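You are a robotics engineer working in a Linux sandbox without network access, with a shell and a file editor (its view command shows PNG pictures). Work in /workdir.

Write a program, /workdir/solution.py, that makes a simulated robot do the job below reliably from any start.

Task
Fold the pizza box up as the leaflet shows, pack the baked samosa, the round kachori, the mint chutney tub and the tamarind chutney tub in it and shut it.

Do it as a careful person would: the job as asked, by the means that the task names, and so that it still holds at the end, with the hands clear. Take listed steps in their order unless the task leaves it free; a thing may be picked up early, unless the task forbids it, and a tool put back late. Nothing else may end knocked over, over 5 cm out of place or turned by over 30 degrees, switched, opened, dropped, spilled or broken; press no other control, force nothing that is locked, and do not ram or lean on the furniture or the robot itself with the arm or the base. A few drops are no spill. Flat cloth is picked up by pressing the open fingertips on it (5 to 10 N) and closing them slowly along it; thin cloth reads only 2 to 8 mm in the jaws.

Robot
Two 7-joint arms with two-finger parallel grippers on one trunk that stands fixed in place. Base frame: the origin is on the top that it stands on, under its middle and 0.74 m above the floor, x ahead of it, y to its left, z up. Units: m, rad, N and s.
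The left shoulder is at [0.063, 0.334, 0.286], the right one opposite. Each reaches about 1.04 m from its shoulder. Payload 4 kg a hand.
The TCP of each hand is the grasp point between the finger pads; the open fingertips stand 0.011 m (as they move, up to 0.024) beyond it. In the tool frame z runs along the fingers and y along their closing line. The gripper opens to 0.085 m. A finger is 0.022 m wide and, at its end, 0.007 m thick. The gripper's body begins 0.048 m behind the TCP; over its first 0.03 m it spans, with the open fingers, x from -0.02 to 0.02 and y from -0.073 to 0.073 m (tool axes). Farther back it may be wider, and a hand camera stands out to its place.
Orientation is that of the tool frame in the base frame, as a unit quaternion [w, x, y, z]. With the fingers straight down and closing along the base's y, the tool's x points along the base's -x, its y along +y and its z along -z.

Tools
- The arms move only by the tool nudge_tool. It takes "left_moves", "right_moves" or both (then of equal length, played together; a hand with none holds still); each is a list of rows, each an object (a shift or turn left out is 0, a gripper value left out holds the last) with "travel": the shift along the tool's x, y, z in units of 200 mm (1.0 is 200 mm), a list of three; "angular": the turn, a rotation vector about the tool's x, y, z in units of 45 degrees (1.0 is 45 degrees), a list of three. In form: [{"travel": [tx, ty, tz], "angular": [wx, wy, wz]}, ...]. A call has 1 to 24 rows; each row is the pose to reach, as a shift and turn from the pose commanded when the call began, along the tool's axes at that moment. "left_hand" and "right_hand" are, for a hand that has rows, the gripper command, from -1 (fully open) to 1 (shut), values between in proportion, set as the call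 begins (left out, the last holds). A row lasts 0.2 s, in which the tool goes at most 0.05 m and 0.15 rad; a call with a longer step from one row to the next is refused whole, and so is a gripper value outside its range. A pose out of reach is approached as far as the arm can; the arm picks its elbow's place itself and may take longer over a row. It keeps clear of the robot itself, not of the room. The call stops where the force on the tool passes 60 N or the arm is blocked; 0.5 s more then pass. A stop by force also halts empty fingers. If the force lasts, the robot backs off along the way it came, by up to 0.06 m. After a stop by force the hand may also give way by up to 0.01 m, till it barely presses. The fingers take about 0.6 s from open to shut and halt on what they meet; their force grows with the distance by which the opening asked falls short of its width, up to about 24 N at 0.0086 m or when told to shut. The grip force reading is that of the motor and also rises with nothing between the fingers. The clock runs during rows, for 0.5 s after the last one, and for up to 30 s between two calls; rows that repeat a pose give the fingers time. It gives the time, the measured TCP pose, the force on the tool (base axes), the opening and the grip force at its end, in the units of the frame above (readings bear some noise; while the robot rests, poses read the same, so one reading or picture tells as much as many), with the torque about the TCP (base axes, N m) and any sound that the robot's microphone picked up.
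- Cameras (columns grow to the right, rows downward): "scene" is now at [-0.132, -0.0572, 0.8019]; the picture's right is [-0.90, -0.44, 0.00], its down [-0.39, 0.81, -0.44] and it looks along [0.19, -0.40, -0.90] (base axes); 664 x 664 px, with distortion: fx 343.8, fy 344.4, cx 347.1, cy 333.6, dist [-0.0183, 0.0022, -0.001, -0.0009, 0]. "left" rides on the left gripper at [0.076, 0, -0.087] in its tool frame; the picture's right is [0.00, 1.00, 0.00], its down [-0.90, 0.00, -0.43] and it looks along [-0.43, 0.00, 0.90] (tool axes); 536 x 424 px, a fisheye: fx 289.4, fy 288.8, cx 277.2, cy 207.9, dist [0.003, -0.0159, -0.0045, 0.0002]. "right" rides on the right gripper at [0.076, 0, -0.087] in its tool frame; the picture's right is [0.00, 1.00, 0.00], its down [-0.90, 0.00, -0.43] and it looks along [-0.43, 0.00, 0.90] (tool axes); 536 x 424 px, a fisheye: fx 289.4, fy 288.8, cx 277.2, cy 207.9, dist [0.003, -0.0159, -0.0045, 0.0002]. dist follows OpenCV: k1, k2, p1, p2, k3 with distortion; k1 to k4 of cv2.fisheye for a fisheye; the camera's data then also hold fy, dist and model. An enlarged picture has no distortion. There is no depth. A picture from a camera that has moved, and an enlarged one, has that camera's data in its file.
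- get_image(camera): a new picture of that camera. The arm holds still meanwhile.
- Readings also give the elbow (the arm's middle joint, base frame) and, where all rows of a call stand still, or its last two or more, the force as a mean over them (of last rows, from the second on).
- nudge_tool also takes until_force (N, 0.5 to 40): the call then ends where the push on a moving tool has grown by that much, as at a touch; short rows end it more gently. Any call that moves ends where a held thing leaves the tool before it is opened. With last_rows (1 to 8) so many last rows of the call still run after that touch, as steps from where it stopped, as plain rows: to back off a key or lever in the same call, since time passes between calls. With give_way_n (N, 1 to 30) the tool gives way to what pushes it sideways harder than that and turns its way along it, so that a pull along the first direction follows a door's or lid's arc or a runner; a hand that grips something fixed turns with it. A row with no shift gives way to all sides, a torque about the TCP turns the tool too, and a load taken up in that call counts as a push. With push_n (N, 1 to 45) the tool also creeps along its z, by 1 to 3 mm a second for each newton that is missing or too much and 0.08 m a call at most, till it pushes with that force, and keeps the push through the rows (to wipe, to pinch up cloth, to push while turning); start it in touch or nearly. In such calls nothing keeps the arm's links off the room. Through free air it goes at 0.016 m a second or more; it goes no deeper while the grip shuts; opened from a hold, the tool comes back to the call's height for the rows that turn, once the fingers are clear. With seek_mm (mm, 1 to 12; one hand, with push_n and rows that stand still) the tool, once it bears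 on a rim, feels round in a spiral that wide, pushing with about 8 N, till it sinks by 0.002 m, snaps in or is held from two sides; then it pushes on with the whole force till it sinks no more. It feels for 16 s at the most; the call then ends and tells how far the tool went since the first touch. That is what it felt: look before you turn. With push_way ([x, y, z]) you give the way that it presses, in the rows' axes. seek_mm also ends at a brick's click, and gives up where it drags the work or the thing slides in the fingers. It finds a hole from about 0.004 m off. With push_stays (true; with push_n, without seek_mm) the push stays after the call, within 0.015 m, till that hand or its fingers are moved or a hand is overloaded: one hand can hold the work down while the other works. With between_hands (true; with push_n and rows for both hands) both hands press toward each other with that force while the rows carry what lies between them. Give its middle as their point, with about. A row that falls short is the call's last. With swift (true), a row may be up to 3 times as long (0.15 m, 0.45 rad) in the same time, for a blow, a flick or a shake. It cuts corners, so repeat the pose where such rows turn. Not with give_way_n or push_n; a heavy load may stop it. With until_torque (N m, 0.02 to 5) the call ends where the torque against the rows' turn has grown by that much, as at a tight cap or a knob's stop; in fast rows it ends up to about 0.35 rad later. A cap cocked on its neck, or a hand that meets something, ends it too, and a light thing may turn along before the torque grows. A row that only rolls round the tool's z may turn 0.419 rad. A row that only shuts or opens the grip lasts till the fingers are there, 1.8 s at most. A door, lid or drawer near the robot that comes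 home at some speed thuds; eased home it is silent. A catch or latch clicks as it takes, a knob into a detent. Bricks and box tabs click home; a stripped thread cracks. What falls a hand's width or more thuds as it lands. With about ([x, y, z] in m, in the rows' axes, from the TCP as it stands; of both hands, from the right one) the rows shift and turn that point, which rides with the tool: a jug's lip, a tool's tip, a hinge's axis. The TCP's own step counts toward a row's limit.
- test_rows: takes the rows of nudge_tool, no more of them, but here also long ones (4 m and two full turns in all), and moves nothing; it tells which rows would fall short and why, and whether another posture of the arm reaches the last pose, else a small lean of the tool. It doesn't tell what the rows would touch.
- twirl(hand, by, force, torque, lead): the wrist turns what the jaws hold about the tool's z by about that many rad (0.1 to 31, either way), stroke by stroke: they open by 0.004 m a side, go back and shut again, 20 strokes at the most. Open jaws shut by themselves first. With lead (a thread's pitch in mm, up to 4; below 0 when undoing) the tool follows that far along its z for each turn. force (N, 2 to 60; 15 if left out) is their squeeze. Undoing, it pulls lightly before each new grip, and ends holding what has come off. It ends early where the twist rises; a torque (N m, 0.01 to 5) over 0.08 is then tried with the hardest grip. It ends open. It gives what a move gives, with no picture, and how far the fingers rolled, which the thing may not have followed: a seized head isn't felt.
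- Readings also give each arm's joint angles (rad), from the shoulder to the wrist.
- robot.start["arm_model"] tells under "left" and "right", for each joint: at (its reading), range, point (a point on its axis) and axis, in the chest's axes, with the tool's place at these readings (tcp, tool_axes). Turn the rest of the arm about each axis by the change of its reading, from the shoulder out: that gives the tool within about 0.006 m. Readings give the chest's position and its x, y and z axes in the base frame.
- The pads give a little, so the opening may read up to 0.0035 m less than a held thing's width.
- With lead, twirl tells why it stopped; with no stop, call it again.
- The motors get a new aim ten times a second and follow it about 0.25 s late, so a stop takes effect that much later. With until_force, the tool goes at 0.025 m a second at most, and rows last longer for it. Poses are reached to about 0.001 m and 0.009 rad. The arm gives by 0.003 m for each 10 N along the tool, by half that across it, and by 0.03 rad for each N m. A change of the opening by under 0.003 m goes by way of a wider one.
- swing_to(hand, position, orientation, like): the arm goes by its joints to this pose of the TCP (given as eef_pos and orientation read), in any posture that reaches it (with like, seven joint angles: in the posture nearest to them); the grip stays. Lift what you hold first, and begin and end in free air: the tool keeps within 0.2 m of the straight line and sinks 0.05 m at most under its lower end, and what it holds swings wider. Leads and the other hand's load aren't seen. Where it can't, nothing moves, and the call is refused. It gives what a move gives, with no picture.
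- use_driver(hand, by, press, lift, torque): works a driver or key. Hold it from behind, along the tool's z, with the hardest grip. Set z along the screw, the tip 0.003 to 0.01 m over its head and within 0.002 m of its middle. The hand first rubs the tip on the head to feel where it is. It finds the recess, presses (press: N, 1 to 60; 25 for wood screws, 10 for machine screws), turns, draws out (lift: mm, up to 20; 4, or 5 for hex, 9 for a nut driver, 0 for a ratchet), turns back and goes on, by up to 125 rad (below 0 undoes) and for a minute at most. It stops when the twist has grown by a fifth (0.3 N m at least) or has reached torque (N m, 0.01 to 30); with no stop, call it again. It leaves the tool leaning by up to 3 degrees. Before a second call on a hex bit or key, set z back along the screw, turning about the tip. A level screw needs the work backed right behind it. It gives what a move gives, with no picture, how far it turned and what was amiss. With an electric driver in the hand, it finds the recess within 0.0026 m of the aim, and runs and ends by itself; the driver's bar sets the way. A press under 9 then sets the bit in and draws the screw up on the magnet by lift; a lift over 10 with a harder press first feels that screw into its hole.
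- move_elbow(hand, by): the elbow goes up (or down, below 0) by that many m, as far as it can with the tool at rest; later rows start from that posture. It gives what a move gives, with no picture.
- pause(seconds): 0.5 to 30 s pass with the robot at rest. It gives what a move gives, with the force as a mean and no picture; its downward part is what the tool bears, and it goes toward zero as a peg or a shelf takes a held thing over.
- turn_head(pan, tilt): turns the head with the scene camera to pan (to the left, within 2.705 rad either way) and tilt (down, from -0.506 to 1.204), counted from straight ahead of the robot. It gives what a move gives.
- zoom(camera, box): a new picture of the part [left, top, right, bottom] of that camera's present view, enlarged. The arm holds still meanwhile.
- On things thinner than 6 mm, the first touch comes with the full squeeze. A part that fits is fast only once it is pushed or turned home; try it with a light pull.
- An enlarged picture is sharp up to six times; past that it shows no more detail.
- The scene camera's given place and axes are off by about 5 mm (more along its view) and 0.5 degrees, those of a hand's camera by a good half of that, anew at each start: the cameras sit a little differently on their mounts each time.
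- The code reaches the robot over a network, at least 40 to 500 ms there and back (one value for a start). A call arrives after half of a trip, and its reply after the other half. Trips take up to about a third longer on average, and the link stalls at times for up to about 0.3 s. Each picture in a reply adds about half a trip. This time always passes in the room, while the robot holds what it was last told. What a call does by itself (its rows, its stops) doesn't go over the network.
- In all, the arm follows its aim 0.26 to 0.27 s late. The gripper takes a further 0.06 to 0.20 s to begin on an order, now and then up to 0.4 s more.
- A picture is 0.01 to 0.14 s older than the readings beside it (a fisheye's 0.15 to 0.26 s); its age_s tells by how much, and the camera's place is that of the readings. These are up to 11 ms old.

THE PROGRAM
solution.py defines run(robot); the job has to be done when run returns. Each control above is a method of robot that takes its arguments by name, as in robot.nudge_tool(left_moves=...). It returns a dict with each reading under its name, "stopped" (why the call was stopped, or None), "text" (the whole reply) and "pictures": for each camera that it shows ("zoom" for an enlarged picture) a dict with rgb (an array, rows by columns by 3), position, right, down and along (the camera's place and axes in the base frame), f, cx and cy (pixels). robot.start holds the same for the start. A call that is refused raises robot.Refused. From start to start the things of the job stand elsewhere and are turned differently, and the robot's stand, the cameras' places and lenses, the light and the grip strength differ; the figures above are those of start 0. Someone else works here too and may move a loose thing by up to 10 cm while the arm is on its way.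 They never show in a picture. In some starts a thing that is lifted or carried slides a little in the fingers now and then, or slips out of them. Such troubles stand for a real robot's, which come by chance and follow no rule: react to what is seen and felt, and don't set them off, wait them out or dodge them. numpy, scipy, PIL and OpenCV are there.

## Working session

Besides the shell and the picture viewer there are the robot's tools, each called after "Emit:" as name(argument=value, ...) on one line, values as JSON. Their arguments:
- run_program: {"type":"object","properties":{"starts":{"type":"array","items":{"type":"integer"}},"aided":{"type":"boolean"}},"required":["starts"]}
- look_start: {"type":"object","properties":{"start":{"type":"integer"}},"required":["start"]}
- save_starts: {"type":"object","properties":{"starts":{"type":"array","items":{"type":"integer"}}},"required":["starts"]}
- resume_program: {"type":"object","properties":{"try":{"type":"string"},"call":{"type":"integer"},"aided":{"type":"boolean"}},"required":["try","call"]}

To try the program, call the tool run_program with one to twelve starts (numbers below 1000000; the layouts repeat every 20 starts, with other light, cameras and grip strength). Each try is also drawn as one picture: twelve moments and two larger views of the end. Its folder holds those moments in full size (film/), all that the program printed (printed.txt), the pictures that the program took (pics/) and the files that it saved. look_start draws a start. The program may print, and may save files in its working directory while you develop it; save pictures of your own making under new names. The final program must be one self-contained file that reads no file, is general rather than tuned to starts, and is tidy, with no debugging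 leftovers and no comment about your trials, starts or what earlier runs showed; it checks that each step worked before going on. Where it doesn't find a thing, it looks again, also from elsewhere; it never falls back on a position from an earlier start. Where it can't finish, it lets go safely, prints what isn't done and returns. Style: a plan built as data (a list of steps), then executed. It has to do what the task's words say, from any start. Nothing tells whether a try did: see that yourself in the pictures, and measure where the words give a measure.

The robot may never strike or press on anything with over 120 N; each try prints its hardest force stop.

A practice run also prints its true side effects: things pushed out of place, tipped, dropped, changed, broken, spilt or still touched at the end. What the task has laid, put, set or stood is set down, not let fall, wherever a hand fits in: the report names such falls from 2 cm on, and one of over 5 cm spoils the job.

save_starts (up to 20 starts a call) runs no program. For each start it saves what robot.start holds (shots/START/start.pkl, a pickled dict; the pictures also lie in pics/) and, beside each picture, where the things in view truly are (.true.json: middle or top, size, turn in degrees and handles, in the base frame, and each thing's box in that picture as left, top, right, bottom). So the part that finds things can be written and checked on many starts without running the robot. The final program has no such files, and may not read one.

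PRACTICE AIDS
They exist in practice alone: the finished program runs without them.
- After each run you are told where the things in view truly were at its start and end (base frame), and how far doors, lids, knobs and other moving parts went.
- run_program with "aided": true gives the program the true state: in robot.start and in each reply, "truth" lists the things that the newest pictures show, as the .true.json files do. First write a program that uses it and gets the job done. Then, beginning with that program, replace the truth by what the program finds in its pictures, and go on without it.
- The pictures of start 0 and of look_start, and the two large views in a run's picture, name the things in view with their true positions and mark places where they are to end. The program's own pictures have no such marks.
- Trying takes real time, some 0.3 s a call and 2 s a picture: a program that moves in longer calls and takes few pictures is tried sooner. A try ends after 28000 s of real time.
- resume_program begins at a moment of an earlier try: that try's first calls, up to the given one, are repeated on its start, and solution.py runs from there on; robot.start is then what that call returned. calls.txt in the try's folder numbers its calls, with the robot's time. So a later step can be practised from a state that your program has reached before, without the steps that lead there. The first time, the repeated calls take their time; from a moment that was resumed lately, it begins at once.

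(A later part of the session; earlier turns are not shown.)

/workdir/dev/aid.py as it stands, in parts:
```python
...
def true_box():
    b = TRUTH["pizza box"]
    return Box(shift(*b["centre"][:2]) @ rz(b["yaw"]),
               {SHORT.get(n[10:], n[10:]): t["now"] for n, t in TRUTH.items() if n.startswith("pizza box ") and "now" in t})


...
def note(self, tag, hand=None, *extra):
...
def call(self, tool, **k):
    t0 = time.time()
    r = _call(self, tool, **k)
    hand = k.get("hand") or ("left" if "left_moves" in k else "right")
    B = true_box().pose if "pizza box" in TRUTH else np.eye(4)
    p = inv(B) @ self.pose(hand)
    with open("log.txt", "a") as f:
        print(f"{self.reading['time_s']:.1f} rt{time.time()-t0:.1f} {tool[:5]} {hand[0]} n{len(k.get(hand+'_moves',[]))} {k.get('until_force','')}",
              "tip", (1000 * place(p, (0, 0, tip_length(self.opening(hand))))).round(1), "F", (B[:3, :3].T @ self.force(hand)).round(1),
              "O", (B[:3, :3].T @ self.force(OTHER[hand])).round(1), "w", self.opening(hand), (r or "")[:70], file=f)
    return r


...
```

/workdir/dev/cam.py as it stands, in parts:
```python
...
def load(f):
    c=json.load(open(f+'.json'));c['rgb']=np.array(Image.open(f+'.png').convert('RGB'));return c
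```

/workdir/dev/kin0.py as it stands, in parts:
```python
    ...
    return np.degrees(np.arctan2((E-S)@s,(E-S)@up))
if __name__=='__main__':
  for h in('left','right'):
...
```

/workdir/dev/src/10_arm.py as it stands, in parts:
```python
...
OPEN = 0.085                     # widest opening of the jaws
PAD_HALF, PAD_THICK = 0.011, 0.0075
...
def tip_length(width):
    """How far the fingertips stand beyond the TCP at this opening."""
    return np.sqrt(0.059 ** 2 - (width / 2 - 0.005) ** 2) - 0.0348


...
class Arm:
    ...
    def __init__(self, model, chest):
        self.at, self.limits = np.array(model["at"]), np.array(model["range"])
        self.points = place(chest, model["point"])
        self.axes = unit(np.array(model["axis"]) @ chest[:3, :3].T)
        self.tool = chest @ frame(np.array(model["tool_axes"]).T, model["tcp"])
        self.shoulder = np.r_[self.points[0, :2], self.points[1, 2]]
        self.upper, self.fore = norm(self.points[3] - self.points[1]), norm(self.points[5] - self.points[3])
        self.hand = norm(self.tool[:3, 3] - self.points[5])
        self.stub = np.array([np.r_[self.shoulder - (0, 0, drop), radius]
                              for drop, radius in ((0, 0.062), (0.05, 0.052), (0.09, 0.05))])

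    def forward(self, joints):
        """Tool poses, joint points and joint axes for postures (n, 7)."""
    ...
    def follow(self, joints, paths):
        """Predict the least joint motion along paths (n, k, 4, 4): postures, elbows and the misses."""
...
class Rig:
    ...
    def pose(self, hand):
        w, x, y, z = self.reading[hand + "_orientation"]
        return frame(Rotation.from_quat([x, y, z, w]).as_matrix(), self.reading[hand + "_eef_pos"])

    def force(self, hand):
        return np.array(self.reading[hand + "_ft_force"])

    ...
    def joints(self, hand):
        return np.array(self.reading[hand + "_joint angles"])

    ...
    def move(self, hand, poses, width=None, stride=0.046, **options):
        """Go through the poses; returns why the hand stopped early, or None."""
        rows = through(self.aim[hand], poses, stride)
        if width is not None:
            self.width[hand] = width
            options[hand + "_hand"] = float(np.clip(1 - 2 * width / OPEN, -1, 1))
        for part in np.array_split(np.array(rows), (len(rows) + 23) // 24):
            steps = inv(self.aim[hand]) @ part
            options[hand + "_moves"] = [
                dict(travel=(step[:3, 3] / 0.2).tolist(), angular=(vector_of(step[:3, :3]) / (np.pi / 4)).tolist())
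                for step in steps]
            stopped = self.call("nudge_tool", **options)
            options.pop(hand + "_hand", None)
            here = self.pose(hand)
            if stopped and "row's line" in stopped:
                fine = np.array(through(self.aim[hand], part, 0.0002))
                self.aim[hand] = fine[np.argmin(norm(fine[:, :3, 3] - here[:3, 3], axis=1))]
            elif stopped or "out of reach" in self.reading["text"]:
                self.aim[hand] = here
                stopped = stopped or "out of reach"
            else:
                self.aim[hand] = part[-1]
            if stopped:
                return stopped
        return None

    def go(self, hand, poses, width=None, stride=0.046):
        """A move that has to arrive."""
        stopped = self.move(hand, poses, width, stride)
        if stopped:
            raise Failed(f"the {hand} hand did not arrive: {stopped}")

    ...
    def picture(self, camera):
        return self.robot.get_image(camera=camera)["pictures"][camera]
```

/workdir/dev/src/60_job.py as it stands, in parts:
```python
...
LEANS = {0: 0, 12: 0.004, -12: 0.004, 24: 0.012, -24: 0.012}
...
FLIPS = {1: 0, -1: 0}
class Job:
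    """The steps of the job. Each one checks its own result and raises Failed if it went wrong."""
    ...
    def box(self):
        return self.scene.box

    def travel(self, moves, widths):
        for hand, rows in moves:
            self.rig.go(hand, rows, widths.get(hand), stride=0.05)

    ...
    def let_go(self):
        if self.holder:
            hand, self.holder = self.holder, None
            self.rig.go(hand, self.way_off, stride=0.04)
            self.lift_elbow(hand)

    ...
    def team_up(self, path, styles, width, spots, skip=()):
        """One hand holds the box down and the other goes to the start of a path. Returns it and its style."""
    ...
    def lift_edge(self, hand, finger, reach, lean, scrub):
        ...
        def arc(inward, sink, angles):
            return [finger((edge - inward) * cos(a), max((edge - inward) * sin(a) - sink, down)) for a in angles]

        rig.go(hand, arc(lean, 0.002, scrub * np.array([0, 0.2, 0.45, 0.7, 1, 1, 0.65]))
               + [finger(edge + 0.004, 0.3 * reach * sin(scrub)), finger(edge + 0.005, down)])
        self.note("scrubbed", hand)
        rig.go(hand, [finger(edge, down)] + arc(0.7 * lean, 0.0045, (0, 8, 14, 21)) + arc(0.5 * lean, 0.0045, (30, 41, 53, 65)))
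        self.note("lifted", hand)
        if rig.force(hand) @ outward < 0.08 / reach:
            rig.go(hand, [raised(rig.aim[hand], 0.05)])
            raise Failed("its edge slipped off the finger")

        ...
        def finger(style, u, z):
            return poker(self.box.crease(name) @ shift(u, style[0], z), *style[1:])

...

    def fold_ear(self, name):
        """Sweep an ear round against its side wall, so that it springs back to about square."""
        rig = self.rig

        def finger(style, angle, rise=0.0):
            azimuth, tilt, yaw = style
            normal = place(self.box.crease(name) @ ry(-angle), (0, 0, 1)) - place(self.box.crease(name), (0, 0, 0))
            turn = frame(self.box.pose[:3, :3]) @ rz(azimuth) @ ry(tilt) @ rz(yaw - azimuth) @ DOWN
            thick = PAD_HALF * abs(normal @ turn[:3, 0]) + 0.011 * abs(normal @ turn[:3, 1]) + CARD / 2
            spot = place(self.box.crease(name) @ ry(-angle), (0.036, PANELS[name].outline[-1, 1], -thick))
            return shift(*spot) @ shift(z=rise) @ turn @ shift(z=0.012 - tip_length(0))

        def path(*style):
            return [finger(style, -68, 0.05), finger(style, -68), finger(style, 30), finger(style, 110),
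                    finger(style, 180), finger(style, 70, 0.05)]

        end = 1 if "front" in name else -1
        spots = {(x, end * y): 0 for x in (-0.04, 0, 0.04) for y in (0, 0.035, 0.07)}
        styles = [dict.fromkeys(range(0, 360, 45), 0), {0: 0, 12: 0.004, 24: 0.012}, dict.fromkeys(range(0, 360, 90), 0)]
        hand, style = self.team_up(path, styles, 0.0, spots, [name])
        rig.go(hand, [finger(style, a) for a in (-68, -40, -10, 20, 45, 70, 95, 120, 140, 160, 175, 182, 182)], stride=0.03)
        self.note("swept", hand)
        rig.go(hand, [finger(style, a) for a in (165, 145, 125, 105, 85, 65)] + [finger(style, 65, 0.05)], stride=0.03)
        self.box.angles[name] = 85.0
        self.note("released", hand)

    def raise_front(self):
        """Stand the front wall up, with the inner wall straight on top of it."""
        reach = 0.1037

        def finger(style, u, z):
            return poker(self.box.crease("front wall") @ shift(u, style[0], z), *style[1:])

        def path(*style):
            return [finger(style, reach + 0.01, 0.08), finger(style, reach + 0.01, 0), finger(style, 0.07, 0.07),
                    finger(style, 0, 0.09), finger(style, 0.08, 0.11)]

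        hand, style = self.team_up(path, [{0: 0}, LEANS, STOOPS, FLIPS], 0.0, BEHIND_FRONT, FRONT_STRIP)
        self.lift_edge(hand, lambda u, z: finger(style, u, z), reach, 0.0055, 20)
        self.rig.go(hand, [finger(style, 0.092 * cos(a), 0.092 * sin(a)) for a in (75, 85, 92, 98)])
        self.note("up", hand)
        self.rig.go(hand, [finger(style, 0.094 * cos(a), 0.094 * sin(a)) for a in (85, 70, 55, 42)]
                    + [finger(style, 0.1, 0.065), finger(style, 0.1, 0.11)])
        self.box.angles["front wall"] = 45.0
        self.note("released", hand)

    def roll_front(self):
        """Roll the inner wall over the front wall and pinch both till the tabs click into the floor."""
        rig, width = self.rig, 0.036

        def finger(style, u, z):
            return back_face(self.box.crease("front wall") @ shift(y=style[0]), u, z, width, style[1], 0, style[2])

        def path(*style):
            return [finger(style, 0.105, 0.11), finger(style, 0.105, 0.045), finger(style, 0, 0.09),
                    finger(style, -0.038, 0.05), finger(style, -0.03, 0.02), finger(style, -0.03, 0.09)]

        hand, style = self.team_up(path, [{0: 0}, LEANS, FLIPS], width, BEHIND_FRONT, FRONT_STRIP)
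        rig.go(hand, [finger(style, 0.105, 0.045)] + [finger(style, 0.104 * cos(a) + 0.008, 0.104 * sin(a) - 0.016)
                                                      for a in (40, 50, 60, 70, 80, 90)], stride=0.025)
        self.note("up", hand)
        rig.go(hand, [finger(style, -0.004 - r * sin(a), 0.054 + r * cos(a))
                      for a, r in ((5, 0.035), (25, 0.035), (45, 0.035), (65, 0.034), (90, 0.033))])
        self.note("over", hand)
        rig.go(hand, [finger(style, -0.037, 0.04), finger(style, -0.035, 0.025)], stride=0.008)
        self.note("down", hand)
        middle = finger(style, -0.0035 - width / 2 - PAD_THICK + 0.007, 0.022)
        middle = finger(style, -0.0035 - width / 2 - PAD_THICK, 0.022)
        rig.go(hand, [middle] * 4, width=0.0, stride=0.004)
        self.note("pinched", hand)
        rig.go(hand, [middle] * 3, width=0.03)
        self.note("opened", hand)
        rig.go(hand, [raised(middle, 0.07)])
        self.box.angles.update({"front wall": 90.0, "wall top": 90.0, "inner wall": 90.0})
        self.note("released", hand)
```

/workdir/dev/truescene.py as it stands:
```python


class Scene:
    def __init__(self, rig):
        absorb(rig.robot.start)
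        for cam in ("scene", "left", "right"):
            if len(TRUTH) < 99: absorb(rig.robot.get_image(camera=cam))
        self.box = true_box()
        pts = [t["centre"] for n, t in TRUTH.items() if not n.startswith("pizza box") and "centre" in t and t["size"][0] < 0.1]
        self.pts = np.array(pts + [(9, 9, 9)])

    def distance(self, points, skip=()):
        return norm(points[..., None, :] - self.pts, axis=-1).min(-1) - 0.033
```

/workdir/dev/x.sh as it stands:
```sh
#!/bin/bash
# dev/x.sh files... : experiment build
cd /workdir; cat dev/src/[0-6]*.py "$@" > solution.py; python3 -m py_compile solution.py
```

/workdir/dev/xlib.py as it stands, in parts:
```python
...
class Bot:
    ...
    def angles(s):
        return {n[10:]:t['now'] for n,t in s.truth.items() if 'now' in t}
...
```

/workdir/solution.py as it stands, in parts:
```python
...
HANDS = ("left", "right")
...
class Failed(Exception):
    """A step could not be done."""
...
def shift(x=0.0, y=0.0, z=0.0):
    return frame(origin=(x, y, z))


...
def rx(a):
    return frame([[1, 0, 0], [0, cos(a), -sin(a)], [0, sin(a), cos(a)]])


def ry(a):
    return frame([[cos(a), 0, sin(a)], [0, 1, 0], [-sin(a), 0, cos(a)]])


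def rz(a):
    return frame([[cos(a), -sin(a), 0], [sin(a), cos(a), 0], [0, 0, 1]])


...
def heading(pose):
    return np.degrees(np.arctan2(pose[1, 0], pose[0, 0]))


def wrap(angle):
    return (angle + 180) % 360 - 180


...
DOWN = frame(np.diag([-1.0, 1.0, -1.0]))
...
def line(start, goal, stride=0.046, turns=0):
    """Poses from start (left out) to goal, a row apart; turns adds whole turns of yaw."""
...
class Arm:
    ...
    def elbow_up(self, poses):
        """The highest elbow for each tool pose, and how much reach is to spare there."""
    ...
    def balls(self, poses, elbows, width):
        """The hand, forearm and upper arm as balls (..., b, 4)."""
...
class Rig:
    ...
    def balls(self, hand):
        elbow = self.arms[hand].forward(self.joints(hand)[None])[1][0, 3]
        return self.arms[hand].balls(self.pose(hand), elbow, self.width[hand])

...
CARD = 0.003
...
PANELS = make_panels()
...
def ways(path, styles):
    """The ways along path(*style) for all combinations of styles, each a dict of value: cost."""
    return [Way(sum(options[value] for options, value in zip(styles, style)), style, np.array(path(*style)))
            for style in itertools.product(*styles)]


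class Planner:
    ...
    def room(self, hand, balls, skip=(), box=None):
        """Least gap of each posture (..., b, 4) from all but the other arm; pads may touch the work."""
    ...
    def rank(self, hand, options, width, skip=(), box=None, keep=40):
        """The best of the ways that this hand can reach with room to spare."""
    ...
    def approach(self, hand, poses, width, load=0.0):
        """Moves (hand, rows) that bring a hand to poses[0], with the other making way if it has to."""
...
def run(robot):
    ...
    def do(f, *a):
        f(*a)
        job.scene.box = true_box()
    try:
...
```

```bash
cd /workdir
python3 - <<'EOF'
import re
p='dev/src/10_arm.py';s=open(p).read()
s=s.replace("for drop, radius in ((0, 0.062), (0.05, 0.052), (0.09, 0.05))])","for drop, radius in [(0, 0.062)] + [(drop, 0.052) for drop in np.arange(0.05, 0.3, 0.04)]])")
open(p,'w').write(s)
p='dev/src/60_job.py';s=open(p).read()
a=s.index("    def fold_ear(self, name):");b=s.index("    def raise_front(self):")
s=s[:a]+'''    def fold_ear(self, name):
        """Sweep an ear round and pinch it to its side wall, so that it springs back to about square."""
        rig, width = self.rig, 0.044
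        side, end = (1 if "right" in name else -1), (-1 if "front" in name else 1)

        def jaws(style, out, past, z=0.022):
            """The fingertips' middle, out from the side wall and past its end."""
            return (self.box.pose @ shift(side * (0.0915 + out), end * (0.0935 + past), z) @ rx(style[0])
                    @ shift(z=tip_length(width)) @ rz(90 * style[1]) @ DOWN)

        def path(*style):
            return [jaws(style, 0.072, 0.034, 0.08), jaws(style, 0.072, 0.034), jaws(style, -0.008, 0.034),
                    jaws(style, -0.008, -0.03), jaws(style, -0.008, 0.02, 0.08)]

        spots = {(x, -end * y): 0 for x in (-0.04, 0, 0.04) for y in (0, 0.03, 0.06)}
        hand, style = self.team_up(path, [{**LEANS, 34: 0.02, -34: 0.02}, FLIPS], width, spots, [name, PANELS[name].parent])
        rig.go(hand, [jaws(style, 0.072, 0.034)], stride=0.03)
        rig.go(hand, [jaws(style, 0.0, 0.034), jaws(style, -0.008, 0.026), jaws(style, -0.008, -0.028)], stride=0.014)
        self.note("swept", hand)
        rig.go(hand, [jaws(style, -0.005, -0.028)] + [jaws(style, -0.002, -0.028)] * 4, width=0.0)
        self.note("pinched", hand)
        rig.go(hand, [jaws(style, -0.005, -0.028)] + [jaws(style, -0.008, -0.028)] * 2, width=width)
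        rig.go(hand, [jaws(style, -0.008, 0.024), jaws(style, -0.008, 0.024, 0.08)], stride=0.02)
        self.box.angles[name] = 90.0
        self.note("released", hand)

    def drag(self, goal, spot=(0, 0)):
        """Slide the box to another place with two fingertips pressed on its floor."""
        rig, start = self.rig, self.box.pose

        def tips(pose, style, z):
            return (pose @ shift(*spot, CARD + z) @ rz(style[0]) @ ry(style[1]) @ DOWN
                    @ shift(PAD_HALF * np.sign(style[1]), 0, -tip_length(OPEN)))

        def path(*style):
            return [tips(start, style, 0.08), tips(start, style, 0), tips(goal, style, 0), tips(goal, style, 0.08)]

        self.let_go()
        options = ways(path, [dict.fromkeys(range(0, 360, 30), 0), {0: 0, 15: 0.002, -15: 0.002, 30: 0.006, -30: 0.006}])
        hand, style = self.reach_for(options, OPEN, list(PANELS))
        rig.go(hand, [tips(start, style, 0.01), tips(start, style, -0.004), tips(start, style, -0.004)], stride=0.025)
        self.note("pressed", hand)
        rig.go(hand, line(tips(start, style, -0.004), tips(goal, style, -0.004), 0.008), stride=0.02)
        self.note("dragged", hand)
        rig.go(hand, [tips(goal, style, 0.004), tips(goal, style, 0.08)])
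        self.box.pose = goal
        self.note("off", hand)

    def reach_for(self, options, width, skip=(), load=0.0):
        """Bring the better hand to the start of one of these ways. Returns the hand and the way's style."""
        choices = [choice for hand in HANDS for choice in self.planner.rank(hand, options, width, skip, keep=8)]
        for choice in sorted(choices, key=lambda choice: -choice.score):
            for moves, _, _ in self.planner.approach(choice.hand, choice.way.poses, width, load):
                self.travel(moves, {choice.hand: width})
                return choice.hand, choice.way.style
        raise Failed("no hand can get there")

'''+s[b:]
s=s.replace("        middle = finger(style, -0.0035 - width / 2 - PAD_THICK + 0.007, 0.022)\n","")
open(p,'w').write(s)
EOF
cat > dev/e8.py <<'EOF'


def run(robot):
    job = Job(robot)
    def do(f, *a):
        print("--", f.__name__, *[x for x in a if isinstance(x, str)])
        f(*a)
        job.scene.box = true_box()
    try:
        goal = shift(0.295, -0.19) if abs(heading(job.box.pose)) < 90 else shift(0.295, -0.53) @ rz(180)
        do(job.drag, goal)
        if abs(wrap(heading(job.box.pose) - heading(goal))) > 4:
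            do(job.drag, goal, (0.04, -0.06))
        for n in ("right side", "left side"):
            do(job.fold_side, n)
        for n in ("right back ear", "left back ear", "left front ear", "right front ear"):
            do(job.fold_ear, n)
        do(job.raise_front)
    except Failed as e:
        print("FAILED", e)
    job.let_go()
    job.note("end", "right")
EOF
cat > dev/fake.py <<'EOF'
# kinematic stand-in for the robot: checks code paths and planning without the simulator
import pickle, json, glob, sys, re
import numpy as np
class Fake:
    class Refused(Exception): pass
    def __init__(s, S, start):
        s.S=S; s.start=pickle.load(open(f'/workdir/shots/{start}/start.pkl','rb')); s.r=dict(s.start); s.rows=0
        s.truth=[t for f in glob.glob(f'/workdir/shots/{start}/pics/*.true.json') for t in json.load(open(f))['things']]
        s.start['truth']=s.truth; s.rig=S['Rig'](s); s.aim=dict(s.rig.aim); s.q={h:s.rig.joints(h) for h in S['HANDS']}
        for h in s.q: s.set(h,s.aim[h])
        s.start=dict(s.r,truth=s.truth)
    def set(s,h,P):
        S=s.S;arm=s.rig.arms[h]
        q,e,m=arm.follow(s.q[h],np.array([[P,P]]));s.q[h]=q[0,-1];s.aim[h]=P
        if m[0,-1]>0.006: print('   fake: miss',h,m[0,-1].round(3),s.q[h].round(2))
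        x,y,z,w=S['Rotation'].from_matrix(P[:3,:3]).as_quat()
        s.r.update({h+'_eef_pos':list(P[:3,3]),h+'_orientation':[w,x,y,z],h+'_joint angles':list(s.q[h]),h+'_elbow':list(e[0,-1])})
    def nudge_tool(s,**k):
        S=s.S;stopped=None
        for h in S['HANDS']:
            rows=k.get(h+'_moves')
            if not rows: continue
            assert len(rows)<=24
            A=s.aim[h];last=A
            if 'until_force' in k: rows=rows[:max(1,int(len(rows)*0.55))];stopped="changed by as much as was asked; row's line"
            for r in rows:
                P=A@S['frame'](S['turn_of'](np.array(r['angular'])*np.pi/4),np.array(r['travel'])*0.2)
                D=np.linalg.inv(last)@P
                assert np.linalg.norm(D[:3,3])<=0.0501 and np.linalg.norm(S['vector_of'](D[:3,:3]))<=0.1501,(D,)
                s.set(h,P);last=P;s.r['time_s']+=0.2
            s.r[h+'_ft_force']=[0,0,30.]
        s.r['time_s']+=0.8
        return dict(s.r,stopped=stopped,text='')
    def move_elbow(s,hand,by):
        arm=s.rig.arms[hand];P=s.aim[hand];q=s.q[hand]
        for i in range(60):
            pose,pts,ax=arm.forward(q[None]);J=np.concatenate([np.cross(ax[0],pose[0,:3,3]-pts[0]),ax[0]],1).T
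            n=np.linalg.svd(J)[2][-1];dz=np.cross(ax[0,:3],pts[0,3]-pts[0,:3])[:,2]@n[:3]
            q=arm.follow(q+np.clip(dz*3,-0.05,0.05)*n,np.array([[P]]))[0][0,0]
        s.q[hand]=q;s.set(hand,P);s.r['time_s']+=2
        return dict(s.r,stopped=None,text='')
    def pause(s,seconds): return dict(s.r,stopped=None,text='')
    def get_image(s,camera): return dict(truth=s.truth,pictures={camera:s.start['pictures'][camera]})
if __name__=='__main__':
    src=open('/workdir/solution.py').read().replace('job.scene.box = true_box()','pass').replace('> 2.5:','> -99:').replace('< 0.08 / reach','< -99')
    S={};exec(src,S)
    S['Job'].note=lambda *a:None
    for st in sys.argv[1:]:
        S['TRUTH'].clear();f=Fake(S,st);print('start',st)
        try: S['run'](f)
        except S['Failed'] as e: print('FAILED',e)
        print('time',f.r['time_s'])
EOF
dev/x.sh dev/aid.py dev/truescene.py dev/e8.py; cd /tmp; time python3 /workdir/dev/fake.py 3 8
```

```text
start 3
-- drag
-- fold_side right side
  team ('right', (0, 0, 0, 1)) holder [-0.035 -0.008 -0.011] [-0.23  0.39  0.89] cpu 1.6
-- fold_side left side
  team ('left', (-0.03, 12, 0, 1)) holder [ 0.002  0.004 -0.01 ] [ 0.52 -0.3   0.8 ] cpu 7.2
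-- fold_ear right back ear
  team ('left', (-12, -1)) holder [ 0.002  0.004 -0.01 ] [ 0.52 -0.3   0.8 ] cpu 0.3
-- fold_ear left back ear
  team ('left', (0, 1)) holder [ 0.002  0.004 -0.01 ] [ 0.52 -0.3   0.8 ] cpu 0.2
-- fold_ear left front ear
FAILED the hands have no room for this
time 108.60000000000062
start 8
-- drag
-- fold_side right side
  team ('right', (0, -12, 0, 1)) holder [-0.04   0.008 -0.008] [-0.   -0.72  0.69] cpu 1.7
-- fold_side left side
  team ('right', (-0.03, 12, 0, 1)) holder [ 0.01   0.006 -0.007] [-0.   -0.82  0.57] cpu 0.8
-- fold_ear right back ear
  team ('right', (0, 1)) holder [ 0.01   0.006 -0.007] [-0.   -0.82  0.57] cpu 0.2
-- fold_ear left back ear
  team ('right', (0, 1)) holder [ 0.01   0.006 -0.007] [-0.   -0.82  0.57] cpu 0.1
-- fold_ear left front ear
  team ('left', (34, 1)) holder [-0.049 -0.005 -0.014] [0.22 0.13 0.97] cpu 1.5
-- fold_ear right front ear
FAILED the hands have no room for this
time 127.80000000000072
real	0m11.671s
user	0m18.980s
sys	0m0.403s
```

```bash
cd /workdir; for y in 0.56 0.58 0.6; do sed -i -E "s/shift\(0.295, -0.[56][0-9]*\) @ rz/shift(0.295, -$y) @ rz/" dev/e8.py; dev/x.sh dev/aid.py dev/truescene.py dev/e8.py; (cd /tmp; python3 /workdir/dev/fake.py 8 | cut -c1-120); done
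```

```text
start 8
-- drag
-- fold_side right side
  team ('right', (0, -12, 0, 1)) holder [-0.04   0.006 -0.007] [ 0.   -0.82  0.57] cpu 1.6
-- fold_side left side
  team ('right', (-0.03, 12, 0, 1)) holder [ 0.01   0.006 -0.007] [ 0.   -0.82  0.57] cpu 0.8
-- fold_ear right back ear
  team ('right', (0, 1)) holder [ 0.01   0.006 -0.007] [ 0.   -0.82  0.57] cpu 0.2
-- fold_ear left back ear
  team ('right', (0, 1)) holder [ 0.01   0.006 -0.007] [ 0.   -0.82  0.57] cpu 0.1
-- fold_ear left front ear
  team ('left', (34, 1)) holder [-0.049 -0.005 -0.014] [0.22 0.13 0.97] cpu 1.4
-- fold_ear right front ear
FAILED the hands have no room for this
time 128.80000000000072
start 8
-- drag
-- fold_side right side
  team ('right', (0, -12, 0, 1)) holder [-0.04   0.006 -0.007] [ 0.   -0.82  0.57] cpu 1.6
-- fold_side left side
  team ('right', (-0.03, 12, 0, 1)) holder [ 0.01   0.006 -0.007] [ 0.   -0.82  0.57] cpu 0.7
-- fold_ear right back ear
  team ('right', (0, 1)) holder [ 0.01   0.006 -0.007] [ 0.   -0.82  0.57] cpu 0.2
-- fold_ear left back ear
  team ('right', (0, 1)) holder [ 0.01   0.006 -0.007] [ 0.   -0.82  0.57] cpu 0.1
-- fold_ear left front ear
FAILED the hands have no room for this
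time 97.80000000000045
start 8
-- drag
-- fold_side right side
  team ('right', (0, 0, 0, 1)) holder [-0.04  -0.024 -0.007] [ 0.   -0.82  0.57] cpu 1.6
-- fold_side left side
  team ('right', (0, 12, 0, 1)) holder [ 0.01  -0.024 -0.007] [ 0.   -0.82  0.57] cpu 0.7
-- fold_ear right back ear
  team ('right', (0, 1)) holder [ 0.01  -0.024 -0.007] [ 0.   -0.82  0.57] cpu 0.2
-- fold_ear left back ear
  team ('right', (0, 1)) holder [ 0.01  -0.024 -0.007] [ 0.   -0.82  0.57] cpu 0.1
-- fold_ear left front ear
FAILED the hands have no room for this
time 96.00000000000044
```

```bash
cd /workdir; sed -i -E "s/goal = .*/goal = shift(0.335, -0.24) if abs(heading(job.box.pose)) < 90 else shift(0.335, -0.44) @ rz(180)/" dev/e8.py; dev/x.sh dev/aid.py dev/truescene.py dev/e8.py; (cd /tmp; python3 /workdir/dev/fake.py 3 2 | cut -c1-120)
```

```text
start 3
-- drag
-- fold_side right side
  team ('right', (0, 0, 0, 1)) holder [-0.035 -0.008 -0.011] [-0.23  0.39  0.89] cpu 1.7
-- fold_side left side
  team ('left', (-0.06, 0, 0, 1)) holder [ 0.006  0.008 -0.01 ] [ 0.3  -0.52  0.8 ] cpu 10.3
-- fold_ear right back ear
  team ('left', (0, -1)) holder [ 0.006  0.008 -0.01 ] [ 0.3  -0.52  0.8 ] cpu 0.4
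-- fold_ear left back ear
  team ('left', (0, 1)) holder [ 0.006  0.008 -0.01 ] [ 0.3  -0.52  0.8 ] cpu 0.3
-- fold_ear left front ear
  team ('right', (34, 1)) holder [-0.049 -0.005 -0.014] [0.22 0.13 0.97] cpu 1.8
-- fold_ear right front ear
  team ('right', (12, 1)) holder [-0.049 -0.005 -0.014] [0.22 0.13 0.97] cpu 0.1
-- raise_front
  team ('right', (0, 0, 0, 1)) holder [-0.049 -0.005 -0.014] [0.22 0.13 0.97] cpu 0.1
time 166.59999999999985
start 2
-- drag
-- fold_side right side
  team ('right', (0, -24, 0, 1)) holder [-0.04   0.009 -0.01 ] [-0.  -0.6  0.8] cpu 1.0
-- fold_side left side
  team ('right', (-0.03, 12, 0, 1)) holder [ 0.006  0.008 -0.01 ] [ 0.3  -0.52  0.8 ] cpu 1.2
-- fold_ear right back ear
  team ('right', (0, -1)) holder [ 0.006  0.008 -0.01 ] [ 0.3  -0.52  0.8 ] cpu 0.2
-- fold_ear left back ear
  team ('right', (0, 1)) holder [ 0.006  0.008 -0.01 ] [ 0.3  -0.52  0.8 ] cpu 0.2
-- fold_ear left front ear
  team ('right', (12, 1)) holder [-0.004  0.068 -0.01 ] [ 0.3  -0.52  0.8 ] cpu 0.6
-- fold_ear right front ear
FAILED the hands have no room for this
time 121.80000000000065
```

```bash
cd /workdir; cat > /tmp/d.py <<'EOF'
import sys;sys.path.insert(0,'/workdir/dev')
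import numpy as np
src=open('/workdir/solution.py').read().replace('job.scene.box = true_box()','pass').replace('> 2.5:','> -99:').replace('< 0.08 / reach','< -99')
from fake import Fake
S={};exec(src,S);S['Job'].note=lambda *a:None
P=S['Planner'];op=P.pairs
def pairs(self,work,width,holds,skip=(),box=None):
    r=op(self,work,width,holds,skip,box)
    for h in S['HANDS']:
        arm=self.rig.arms[h];poses=np.array([w.poses for w in work]);e,sp=arm.elbow_up(poses);b=arm.balls(poses,e,width);room=self.room(h,b,skip,box).min(1)
        print('   ',h,'spare',sp.min(1).round(2)[::2][:8],'room',room.round(3)[::2][:8],'holders',len(self.rank(h,holds,0.0,keep=999)))
    print('    pairs',len(r),[(w.hand,w.way.style,round(s,3)) for s,w,h in r[:3]])
    return r
P.pairs=pairs
S['run'](Fake(S,sys.argv[1]))
EOF
cd /tmp; python3 d.py 2 | cut -c1-200 | tail -12
```

```text
-- fold_ear left back ear
  team ('right', (0, 1)) holder [ 0.006  0.008 -0.01 ] [ 0.3  -0.52  0.8 ] cpu 0.2
-- fold_ear left front ear
    left spare [-0.07 -0.01 -0.13  0.05 -0.19  0.09 -0.24] room [0.064 0.063 0.063 0.06  0.06  0.055 0.055] holders 75
    right spare [0.12 0.12 0.12 0.11 0.12 0.1  0.1 ] room [0.064 0.063 0.063 0.06  0.06  0.055 0.055] holders 316
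    pairs 36 [('right', (12, 1), np.float64(0.108)), ('right', (12, -1), np.float64(0.108)), ('left', (24, 1), np.float64(0.108))]
  team ('right', (12, 1)) holder [-0.004  0.068 -0.01 ] [ 0.3  -0.52  0.8 ] cpu 0.8
-- fold_ear right front ear
    left spare [-0.01  0.06 -0.08  0.12 -0.14  0.17 -0.19] room [-0.007 -0.001 -0.01   0.008 -0.008  0.012 -0.015] holders 73
    right spare [-0.11 -0.09 -0.11 -0.05 -0.08 -0.01 -0.04] room [-0.007 -0.001 -0.01   0.008 -0.008  0.012 -0.004] holders 314
    pairs 8 [('left', (24, 1), np.float64(0.086)), ('left', (24, 1), np.float64(0.086)), ('left', (24, -1), np.float64(0.086))]
FAILED the hands have no room for this
```

```bash
cd /workdir; sed -i -E "s/shift\(0.335, -0.44\)/shift(0.335, -0.49)/; s/        do\(job.raise_front\)/        do(job.raise_front)\n        do(job.roll_front)/" dev/e8.py; dev/x.sh dev/aid.py dev/truescene.py dev/e8.py; (cd /tmp; python3 /workdir/dev/fake.py 3 2 | cut -c1-120 | tail -24)
```

```text
-- fold_ear left front ear
  team ('right', (34, 1)) holder [-0.049 -0.005 -0.014] [0.22 0.13 0.97] cpu 1.8
-- fold_ear right front ear
  team ('right', (12, 1)) holder [-0.049 -0.005 -0.014] [0.22 0.13 0.97] cpu 0.1
-- raise_front
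  team ('right', (0, 0, 0, 1)) holder [-0.049 -0.005 -0.014] [0.22 0.13 0.97] cpu 0.1
-- roll_front
  team ('right', (0, 0, 1)) holder [ 0.008  0.045 -0.011] [-0.39  0.23  0.89] cpu 1.0
time 192.59999999999906
start 2
-- drag
-- fold_side right side
  team ('right', (0.03, -12, 0, 1)) holder [-0.04   0.008 -0.008] [-0.   -0.72  0.69] cpu 1.8
-- fold_side left side
  team ('right', (-0.03, 12, 0, 1)) holder [ 0.006  0.008 -0.01 ] [ 0.3  -0.52  0.8 ] cpu 1.0
-- fold_ear right back ear
  team ('right', (0, -1)) holder [ 0.006  0.008 -0.01 ] [ 0.3  -0.52  0.8 ] cpu 0.2
-- fold_ear left back ear
  team ('right', (0, 1)) holder [ 0.006  0.008 -0.01 ] [ 0.3  -0.52  0.8 ] cpu 0.2
-- fold_ear left front ear
  team ('right', (12, 1)) holder [-0.004  0.067 -0.008] [ 0.36 -0.62  0.69] cpu 0.6
-- fold_ear right front ear
FAILED the hands have no room for this
time 123.20000000000063
```

Emit:
run_program(starts=[3,2], aided=true)

```text
start 3: the program ran to its end; ended at 116 s after 65 calls; force stops 0; side effects: none; picture: runs/025_start3/film.png
truly, at the start (base frame, m): pizza box middle [0.246, -0.214, 0.002], turned -4.0 degrees; baked samosa middle [0.037, 0.167, 0.013], turned -169.0 degrees; pizza box inside top [0.246, -0.212, 0.003], turned -4.0 degrees; round kachori middle [0.287, 0.276, 0.014], turned 102.0 degrees; mint chutney tub middle [0.167, 0.204, 0.016], turned -11.0 degrees; tamarind chutney tub middle [0.356, 0.193, 0.016], turned -114.0 degrees; pizza box right lid wing middle [0.369, 0.021, 0.002], turned to 0.0 degrees (shut 90.0, open 0.0); pizza box right back ear middle [0.371, -0.1, 0.002], turned to 0.0 degrees (shut 90.0, open 0.0); pizza box lid middle [0.262, 0.025, 0.002], turned to 0.0 degrees (shut 90.0, open 0.0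); pizza box back wall middle [0.254, -0.092, 0.002], turned to -0.0 degrees (shut 90.0, open 0.0); pizza box lid flap middle [0.27, 0.137, 0.002], turned to 0.0 degrees (shut 90.0, open 0.0); pizza box right side middle [0.363, -0.222, 0.002], turned to 0.0 degrees (shut 90.0, open 0.0); pizza box left lid wing middle [0.156, 0.036, 0.002], turned to 0.0 degrees (shut 90.0, open 0.0); pizza box left back ear middle [0.137, -0.084, 0.002], turned to 0.0 degrees (shut 90.0, open 0.0); pink cone lid middle [0.295, 0.425, 0.01], turned 90.0 degrees; brown cone lid middle [0.295, 0.515, 0.01], turned 90.0 degrees
truly, at the end (base frame, m): pizza box middle [0.314, -0.233, 0.002], turned 1.0 degrees; baked samosa middle [0.037, 0.167, 0.013], turned -169.0 degrees; pizza box inside top [0.314, -0.231, 0.003], turned 1.0 degrees; round kachori middle [0.287, 0.276, 0.014], turned 102.0 degrees; mint chutney tub middle [0.167, 0.204, 0.016], turned -11.0 degrees; tamarind chutney tub middle [0.356, 0.193, 0.016], turned -114.0 degrees; pizza box left back ear middle [0.245, -0.141, 0.032], turned to 91.9 degrees (shut 90.0, open 0.0); pizza box right side middle [0.411, -0.231, 0.027], turned to 77.8 degrees (shut 90.0, open 0.0); pizza box back wall middle [0.312, -0.11, 0.002], turned to 0.2 degrees (shut 90.0, open 0.0); pizza box right back ear middle [0.382, -0.139, 0.032], turned to 91.0 degrees (shut 90.0, open 0.0); pizza box left side middle [0.218, -0.234, 0.027], turned to 80.2 degrees (shut 90.0, open 0.0); pizza box front wall middle [0.316, -0.355, 0.002], turned to 0.0 degrees (shut 90.0, open 0.0); pizza box left lid wing middle [0.204, 0.009, 0.002], turned to 0.0 degrees (shut 90.0, open 0.0); pizza box lid middle [0.311, 0.007, 0.002], turned to -0.2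 degrees (shut 90.0, open 0.0); pizza box wall top middle [0.316, -0.384, 0.002], turned to -0.0 degrees (shut 90.0, open 0.0); pizza box left front ear middle [0.206, -0.353, 0.024], turned to -28.0 degrees (shut 90.0, open 0.0)
truly, parts that move: pizza box right lid wing turns from 90 (shut) to 0 (open) degrees: 0 at the start, 0 to 0 on the way, 0 at the end; pizza box right back ear turns from 90 (shut) to 0 (open) degrees: 0 at the start, -40.1 to 172 on the way, 91 at the end; pizza box lid turns from 90 (shut) to 0 (open) degrees: 0 at the start, -0.2 to 0 on the way, -0.2 at the end; pizza box back wall turns from 90 (shut) to 0 (open) degrees: -0 at the start, -0 to 0.3 on the way, 0.2 at the end; pizza box lid flap turns from 90 (shut) to 0 (open) degrees: 0 at the start, 0 to 0 on the way, 0 at the end; pizza box right side turns from 90 (shut) to 0 (open) degrees: 0 at the start, 0 to 151.3 on the way, 77.8 at the end; pizza box left lid wing turns from 90 (shut) to 0 (open) degrees: 0 at the start, 0 to 0 on the way, 0 at the end; pizza box left back ear turns from 90 (shut) to 0 (open) degrees: 0 at the start, -38.6 to 172.1 on the way, 91.9 at the end
:  | off [-22.   9.] 1.0 tilt 0 F [-0.5  0.2  0.5] H 0.1 w 0.0853 
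-- fold_side right side
  team ('right', (0, 0, 0, 1)) holder [-0.036 -0.008  0.007] [-0.23  0.42  0.88] cpu 0.9
36s caught: rs=2 | off [ 0.9824 -1.0173] -0.0 tilt 0 F [11.7  1.  -0.3] H 35.8 w 0.0 0.0512 -0.005 
39s scrubbed: rs=10 | off [ 0.9649 -2.0171] -0.0 tilt 0 F [0.  0.3 0.5] H 36.1 w 0.0 
42s lifted: rs=66 | off [ 0.9649 -2.0171] -0.0 tilt 0 F [ 3.8 -0.1  0.1] H 35.0 w 0.0 
44s crushed: rs=151 rfe=-40 rbe=-40 | off [ 0.9649 -2.0171] -0.0 tilt 0 F [ 4.6  0.2 30.1] H 35.4 w 0.0 
47s released: rs=79 rfe=-32 rbe=-32 | off [ 0.9649 -2.0171] -0.0 tilt 0 F [ 0.1 -0.6  0.8] H 35.5 w 0.0 
-- fold_side left side
  team ('left', (-0.06, 0, 0, 1)) holder [0.005 0.008 0.009] [ 0.31 -0.54  0.79] cpu 5.8
72s caught: rs=79 rfe=-32 rbe=-32 | off [0.0175 0.9998] -0.0 tilt 0 F [-10.4   2.1   4.6] H 48.1 w 0.0001 0.0507 -0.0029 
74s scrubbed: rs=79 rfe=-32 rbe=-32 ls=4 | off [0.0175 0.9998] -0.0 tilt 0 F [-0.1  1.4  3.6] H 48.1 w 0.0001 
77s lifted: rs=79 rfe=-32 rbe=-32 ls=62 | off [0.0175 0.9998] -0.0 tilt 0 F [-5.9 -1.1  2.6] H 47.5 w 0.0001 
79s crushed: rs=79 rfe=-32 rbe=-32 ls=151 lfe=-39 lbe=-39 | off [0.0175 0.9998] -0.0 tilt 0 F [-9.6 11.2 26.1] H 47.7 w 0.0001 
83s released: rs=79 rfe=-32 rbe=-32 ls=80 lfe=-28 lbe=-28 | off [0.0175 0.9998] -0.0 tilt 0 F [ 0.5  0.3 -1.1] H 47.1 w 0.0001 
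-- fold_ear right back ear
  team ('left', (0, -1)) holder [0.006 0.007 0.009] [ 0.31 -0.54  0.79] cpu 0.1
95s swept: rs=80 rfe=-32 rbe=140 ls=80 lfe=-28 lbe=-28 | off [-0.0175 -0.9998] -0.0 tilt 0 F [ 0.3 -0.  -0.6] H 47.1 w 0.0438 
97s pinched: rs=90 rfe=-32 rbe=172 ls=80 lfe=-28 lbe=-28 | off [-0.0175 -0.9998] -0.0 tilt 0 F [0.3 0.6 0.3] H 47.8 w 0.0082 
100s released: rs=78 rfe=-32 rbe=91 ls=80 lfe=-28 lbe=-28 | off [-0.0175 -0.9998] -0.0 tilt 0 F [ 0.5  0.2 -0.4] H 47.0 w 0.0438 
-- fold_ear left back ear
  team ('left', (0, 1)) holder [0.006 0.008 0.009] [ 0.31 -0.54  0.79] cpu 0.1
110s swept: rs=78 rfe=-32 rbe=91 ls=80 lfe=-28 lbe=143 | off [0. 0.] -0.0 tilt 0 F [ 0.6  0.4 -0.2] H 47.5 w 0.0438 
111s pinched: rs=78 rfe=-32 rbe=91 ls=89 lfe=-28 lbe=172 | off [0. 0.] -0.0 tilt 0 F [ 1.9 -2.1 -0.4] H 47.0 w 0.0085 
114s released: rs=78 rfe=-32 rbe=91 ls=80 lfe=-28 lbe=92 | off [0. 0.] -0.0 tilt 0 F [ 0.1  0.7 -0.8] H 47.5 w 0.0444 
-- fold_ear left front ear
FAILED the hands have no room for this
116s end: rs=78 rfe=-32 rbe=91 ls=80 lfe=-28 lbe=92 | off [0. 0.] -0.0 tilt 0 F [-0.3 -0.2  0.2] H 0.2 w 0.0

start 2: the program ran to its end; ended at 48 s after 34 calls; force stops 0; side effects: none; picture: runs/025_start2/film.png
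truly, at the start (base frame, m): pizza box middle [0.243, -0.358, 0.002], turned 167.0 degrees; baked samosa middle [0.271, 0.038, 0.013], turned 5.0 degrees; pizza box inside top [0.243, -0.36, 0.003], turned 167.0 degrees; round kachori middle [0.348, 0.154, 0.014], turned -44.0 degrees; mint chutney tub middle [0.146, 0.121, 0.016], turned 84.0 degrees; tamarind chutney tub middle [0.184, -0.106, 0.016], turned 110.0 degrees; pizza box inner wall middle [0.283, -0.183, 0.002], turned to 0.0 degrees (shut 90.0, open 0.0); pizza box left back ear middle [0.331, -0.503, 0.002], turned to 0.0 degrees (shut 90.0, open 0.0); pizza box wall top middle [0.277, -0.211, 0.002], turned to -0.0 degrees (shut 90.0, open 0.0); pizza box left side middle [0.358, -0.384, 0.002], turned to 0.0 degrees (shut 90.0, open 0.0); pizza box left lid wing middle [0.294, -0.619, 0.002], turned to 0.0 degrees (shut 90.0, open 0.0); rose kulfi cone middle [0.19, 0.24, 0.056], turned 90.0 degrees; pizza box front wall middle [0.27, -0.239, 0.002], turned to -0.0 degrees (shut 90.0, open 0.0); pizza box left front ear middle [0.384, -0.265, 0.002], turned to -0.0 degrees (shut 90.0, open 0.0); pizza box back wall middle [0.216, -0.478, 0.002], turned to -0.0 degrees (shut 90.0, open 0.0); pizza box lid middle [0.191, -0.592, 0.002], turned to 0.0 degrees (shut 90.0, open 0.0)
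truly, at the end (base frame, m): pizza box middle [0.331, -0.483, 0.002], turned 172.0 degrees; baked samosa middle [0.271, 0.038, 0.013], turned 5.0 degrees; pizza box inside top [0.33, -0.485, 0.003], turned 172.0 degrees; round kachori middle [0.348, 0.154, 0.014], turned -44.0 degrees; mint chutney tub middle [0.146, 0.121, 0.016], turned 84.0 degrees; tamarind chutney tub middle [0.184, -0.106, 0.016], turned 110.0 degrees; pizza box right side middle [0.214, -0.468, 0.003], turned to 3.9 degrees (shut 90.0, open 0.0); pizza box left side middle [0.447, -0.498, 0.002], turned to 0.3 degrees (shut 90.0, open 0.0); pizza box front wall middle [0.347, -0.362, 0.002], turned to 0.1 degrees (shut 90.0, open 0.0); pizza box right back ear middle [0.199, -0.589, 0.003], turned to 0.3 degrees (shut 90.0, open 0.0); pizza box right front ear middle [0.231, -0.346, 0.003], turned to 0.3 degrees (shut 90.0, open 0.0); pizza box back wall middle [0.315, -0.604, 0.002], turned to -0.0 degrees (shut 90.0, open 0.0); pizza box left front ear middle [0.463, -0.377, 0.002], turned to 0.3 degrees (shut 90.0, open 0.0); pizza box wall top middle [0.35, -0.333, 0.002], turned to 0.0 degrees (shut 90.0, open 0.0); pizza box left back ear middle [0.431, -0.619, 0.002], turned to 0.4 degrees (shut 90.0, open 0.0); pizza box inner wall middle [0.354, -0.305, 0.002], turned to 0.0 degrees (shut 90.0, open 0.0)
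truly, parts that move: pizza box inner wall turns from 90 (shut) to 0 (open) degrees: 0 at the start, 0 to 0 on the way, 0 at the end; pizza box left back ear turns from 90 (shut) to 0 (open) degrees: 0 at the start, 0 to 0.4 on the way, 0.4 at the end; pizza box wall top turns from 90 (shut) to 0 (open) degrees: -0 at the start, -0 to -0 on the way, 0 at the end; pizza box left side turns from 90 (shut) to 0 (open) degrees: 0 at the start, 0 to 0.3 on the way, 0.3 at the end; pizza box left lid wing turns from 90 (shut) to 0 (open) degrees: 0 at the start, 0 to 0.1 on the way, 0.1 at the end; pizza box front wall turns from 90 (shut) to 0 (open) degrees: -0 at the start, -0 to 0.1 on the way, 0.1 at the end; pizza box left front ear turns from 90 (shut) to 0 (open) degrees: -0 at the start, -0 to 0.3 on the way, 0.3 at the end; pizza box back wall turns from 90 (shut) to 0 (open) degrees: -0 at the start, -0 to 0.1 on the way, -0 at the end
-- drag
8s pressed:  | off [-0. -0.] -0.0 tilt 0 F [ 0.  -0.5 14.2] H 0.1 w 0.0857 
13s dragged:  | off [-95.9469  73.2952] -2.0 tilt 0 F [ 2.3 -1.2  9.6] H -0.3 w 0.086 
14s off:  | off [ 15. -39.] -15.0 tilt 0 F [-0.3  0.2 -0.4] H 0.1 w 0.0851 
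-- drag
17s pressed:  | off [-0.  0.] 0.0 tilt 0 F [ 2.9  0.9 10.5] H -0.3 w 0.0856 
19s dragged:  | off [-13.8189  28.3908] 8.0 tilt 0 F [ 1.2 -3.3  9.4] H -0.2 w 0.0864 
21s off:  | off [10. -8.] -7.0 tilt 0 F [-0.1  1.4  0.1] H 0.3 w 0.0853 
-- fold_side right side
  team ('right', (0, -24, 0, 1)) holder [-0.041  0.01   0.011] [ 0.01 -0.74  0.67] cpu 1.0
40s caught:  | off [-4.2139  1.4976] -0.0 tilt 0 F [11.4  1.8  7.4] H 22.9 w 0.0001 0.0462 -0.005 
42s scrubbed: rs=5 | off [-10.1692   0.7664] -1.0 tilt 0 F [-2.2 -1.4  6.7] H 22.0 w 0.0001 
45s lifted: rs=4 | off [-10.1692   0.7664] -1.0 tilt 0 F [-0.5 -0.5  0.4] H 21.8 w 0.0001 
FAILED its edge slipped off the finger
48s end: rs=4 | off [-6.0771  0.2613] -1.0 tilt 0 F [-0.4 -1.2  0.4] H -0.6 w 0.0001
```

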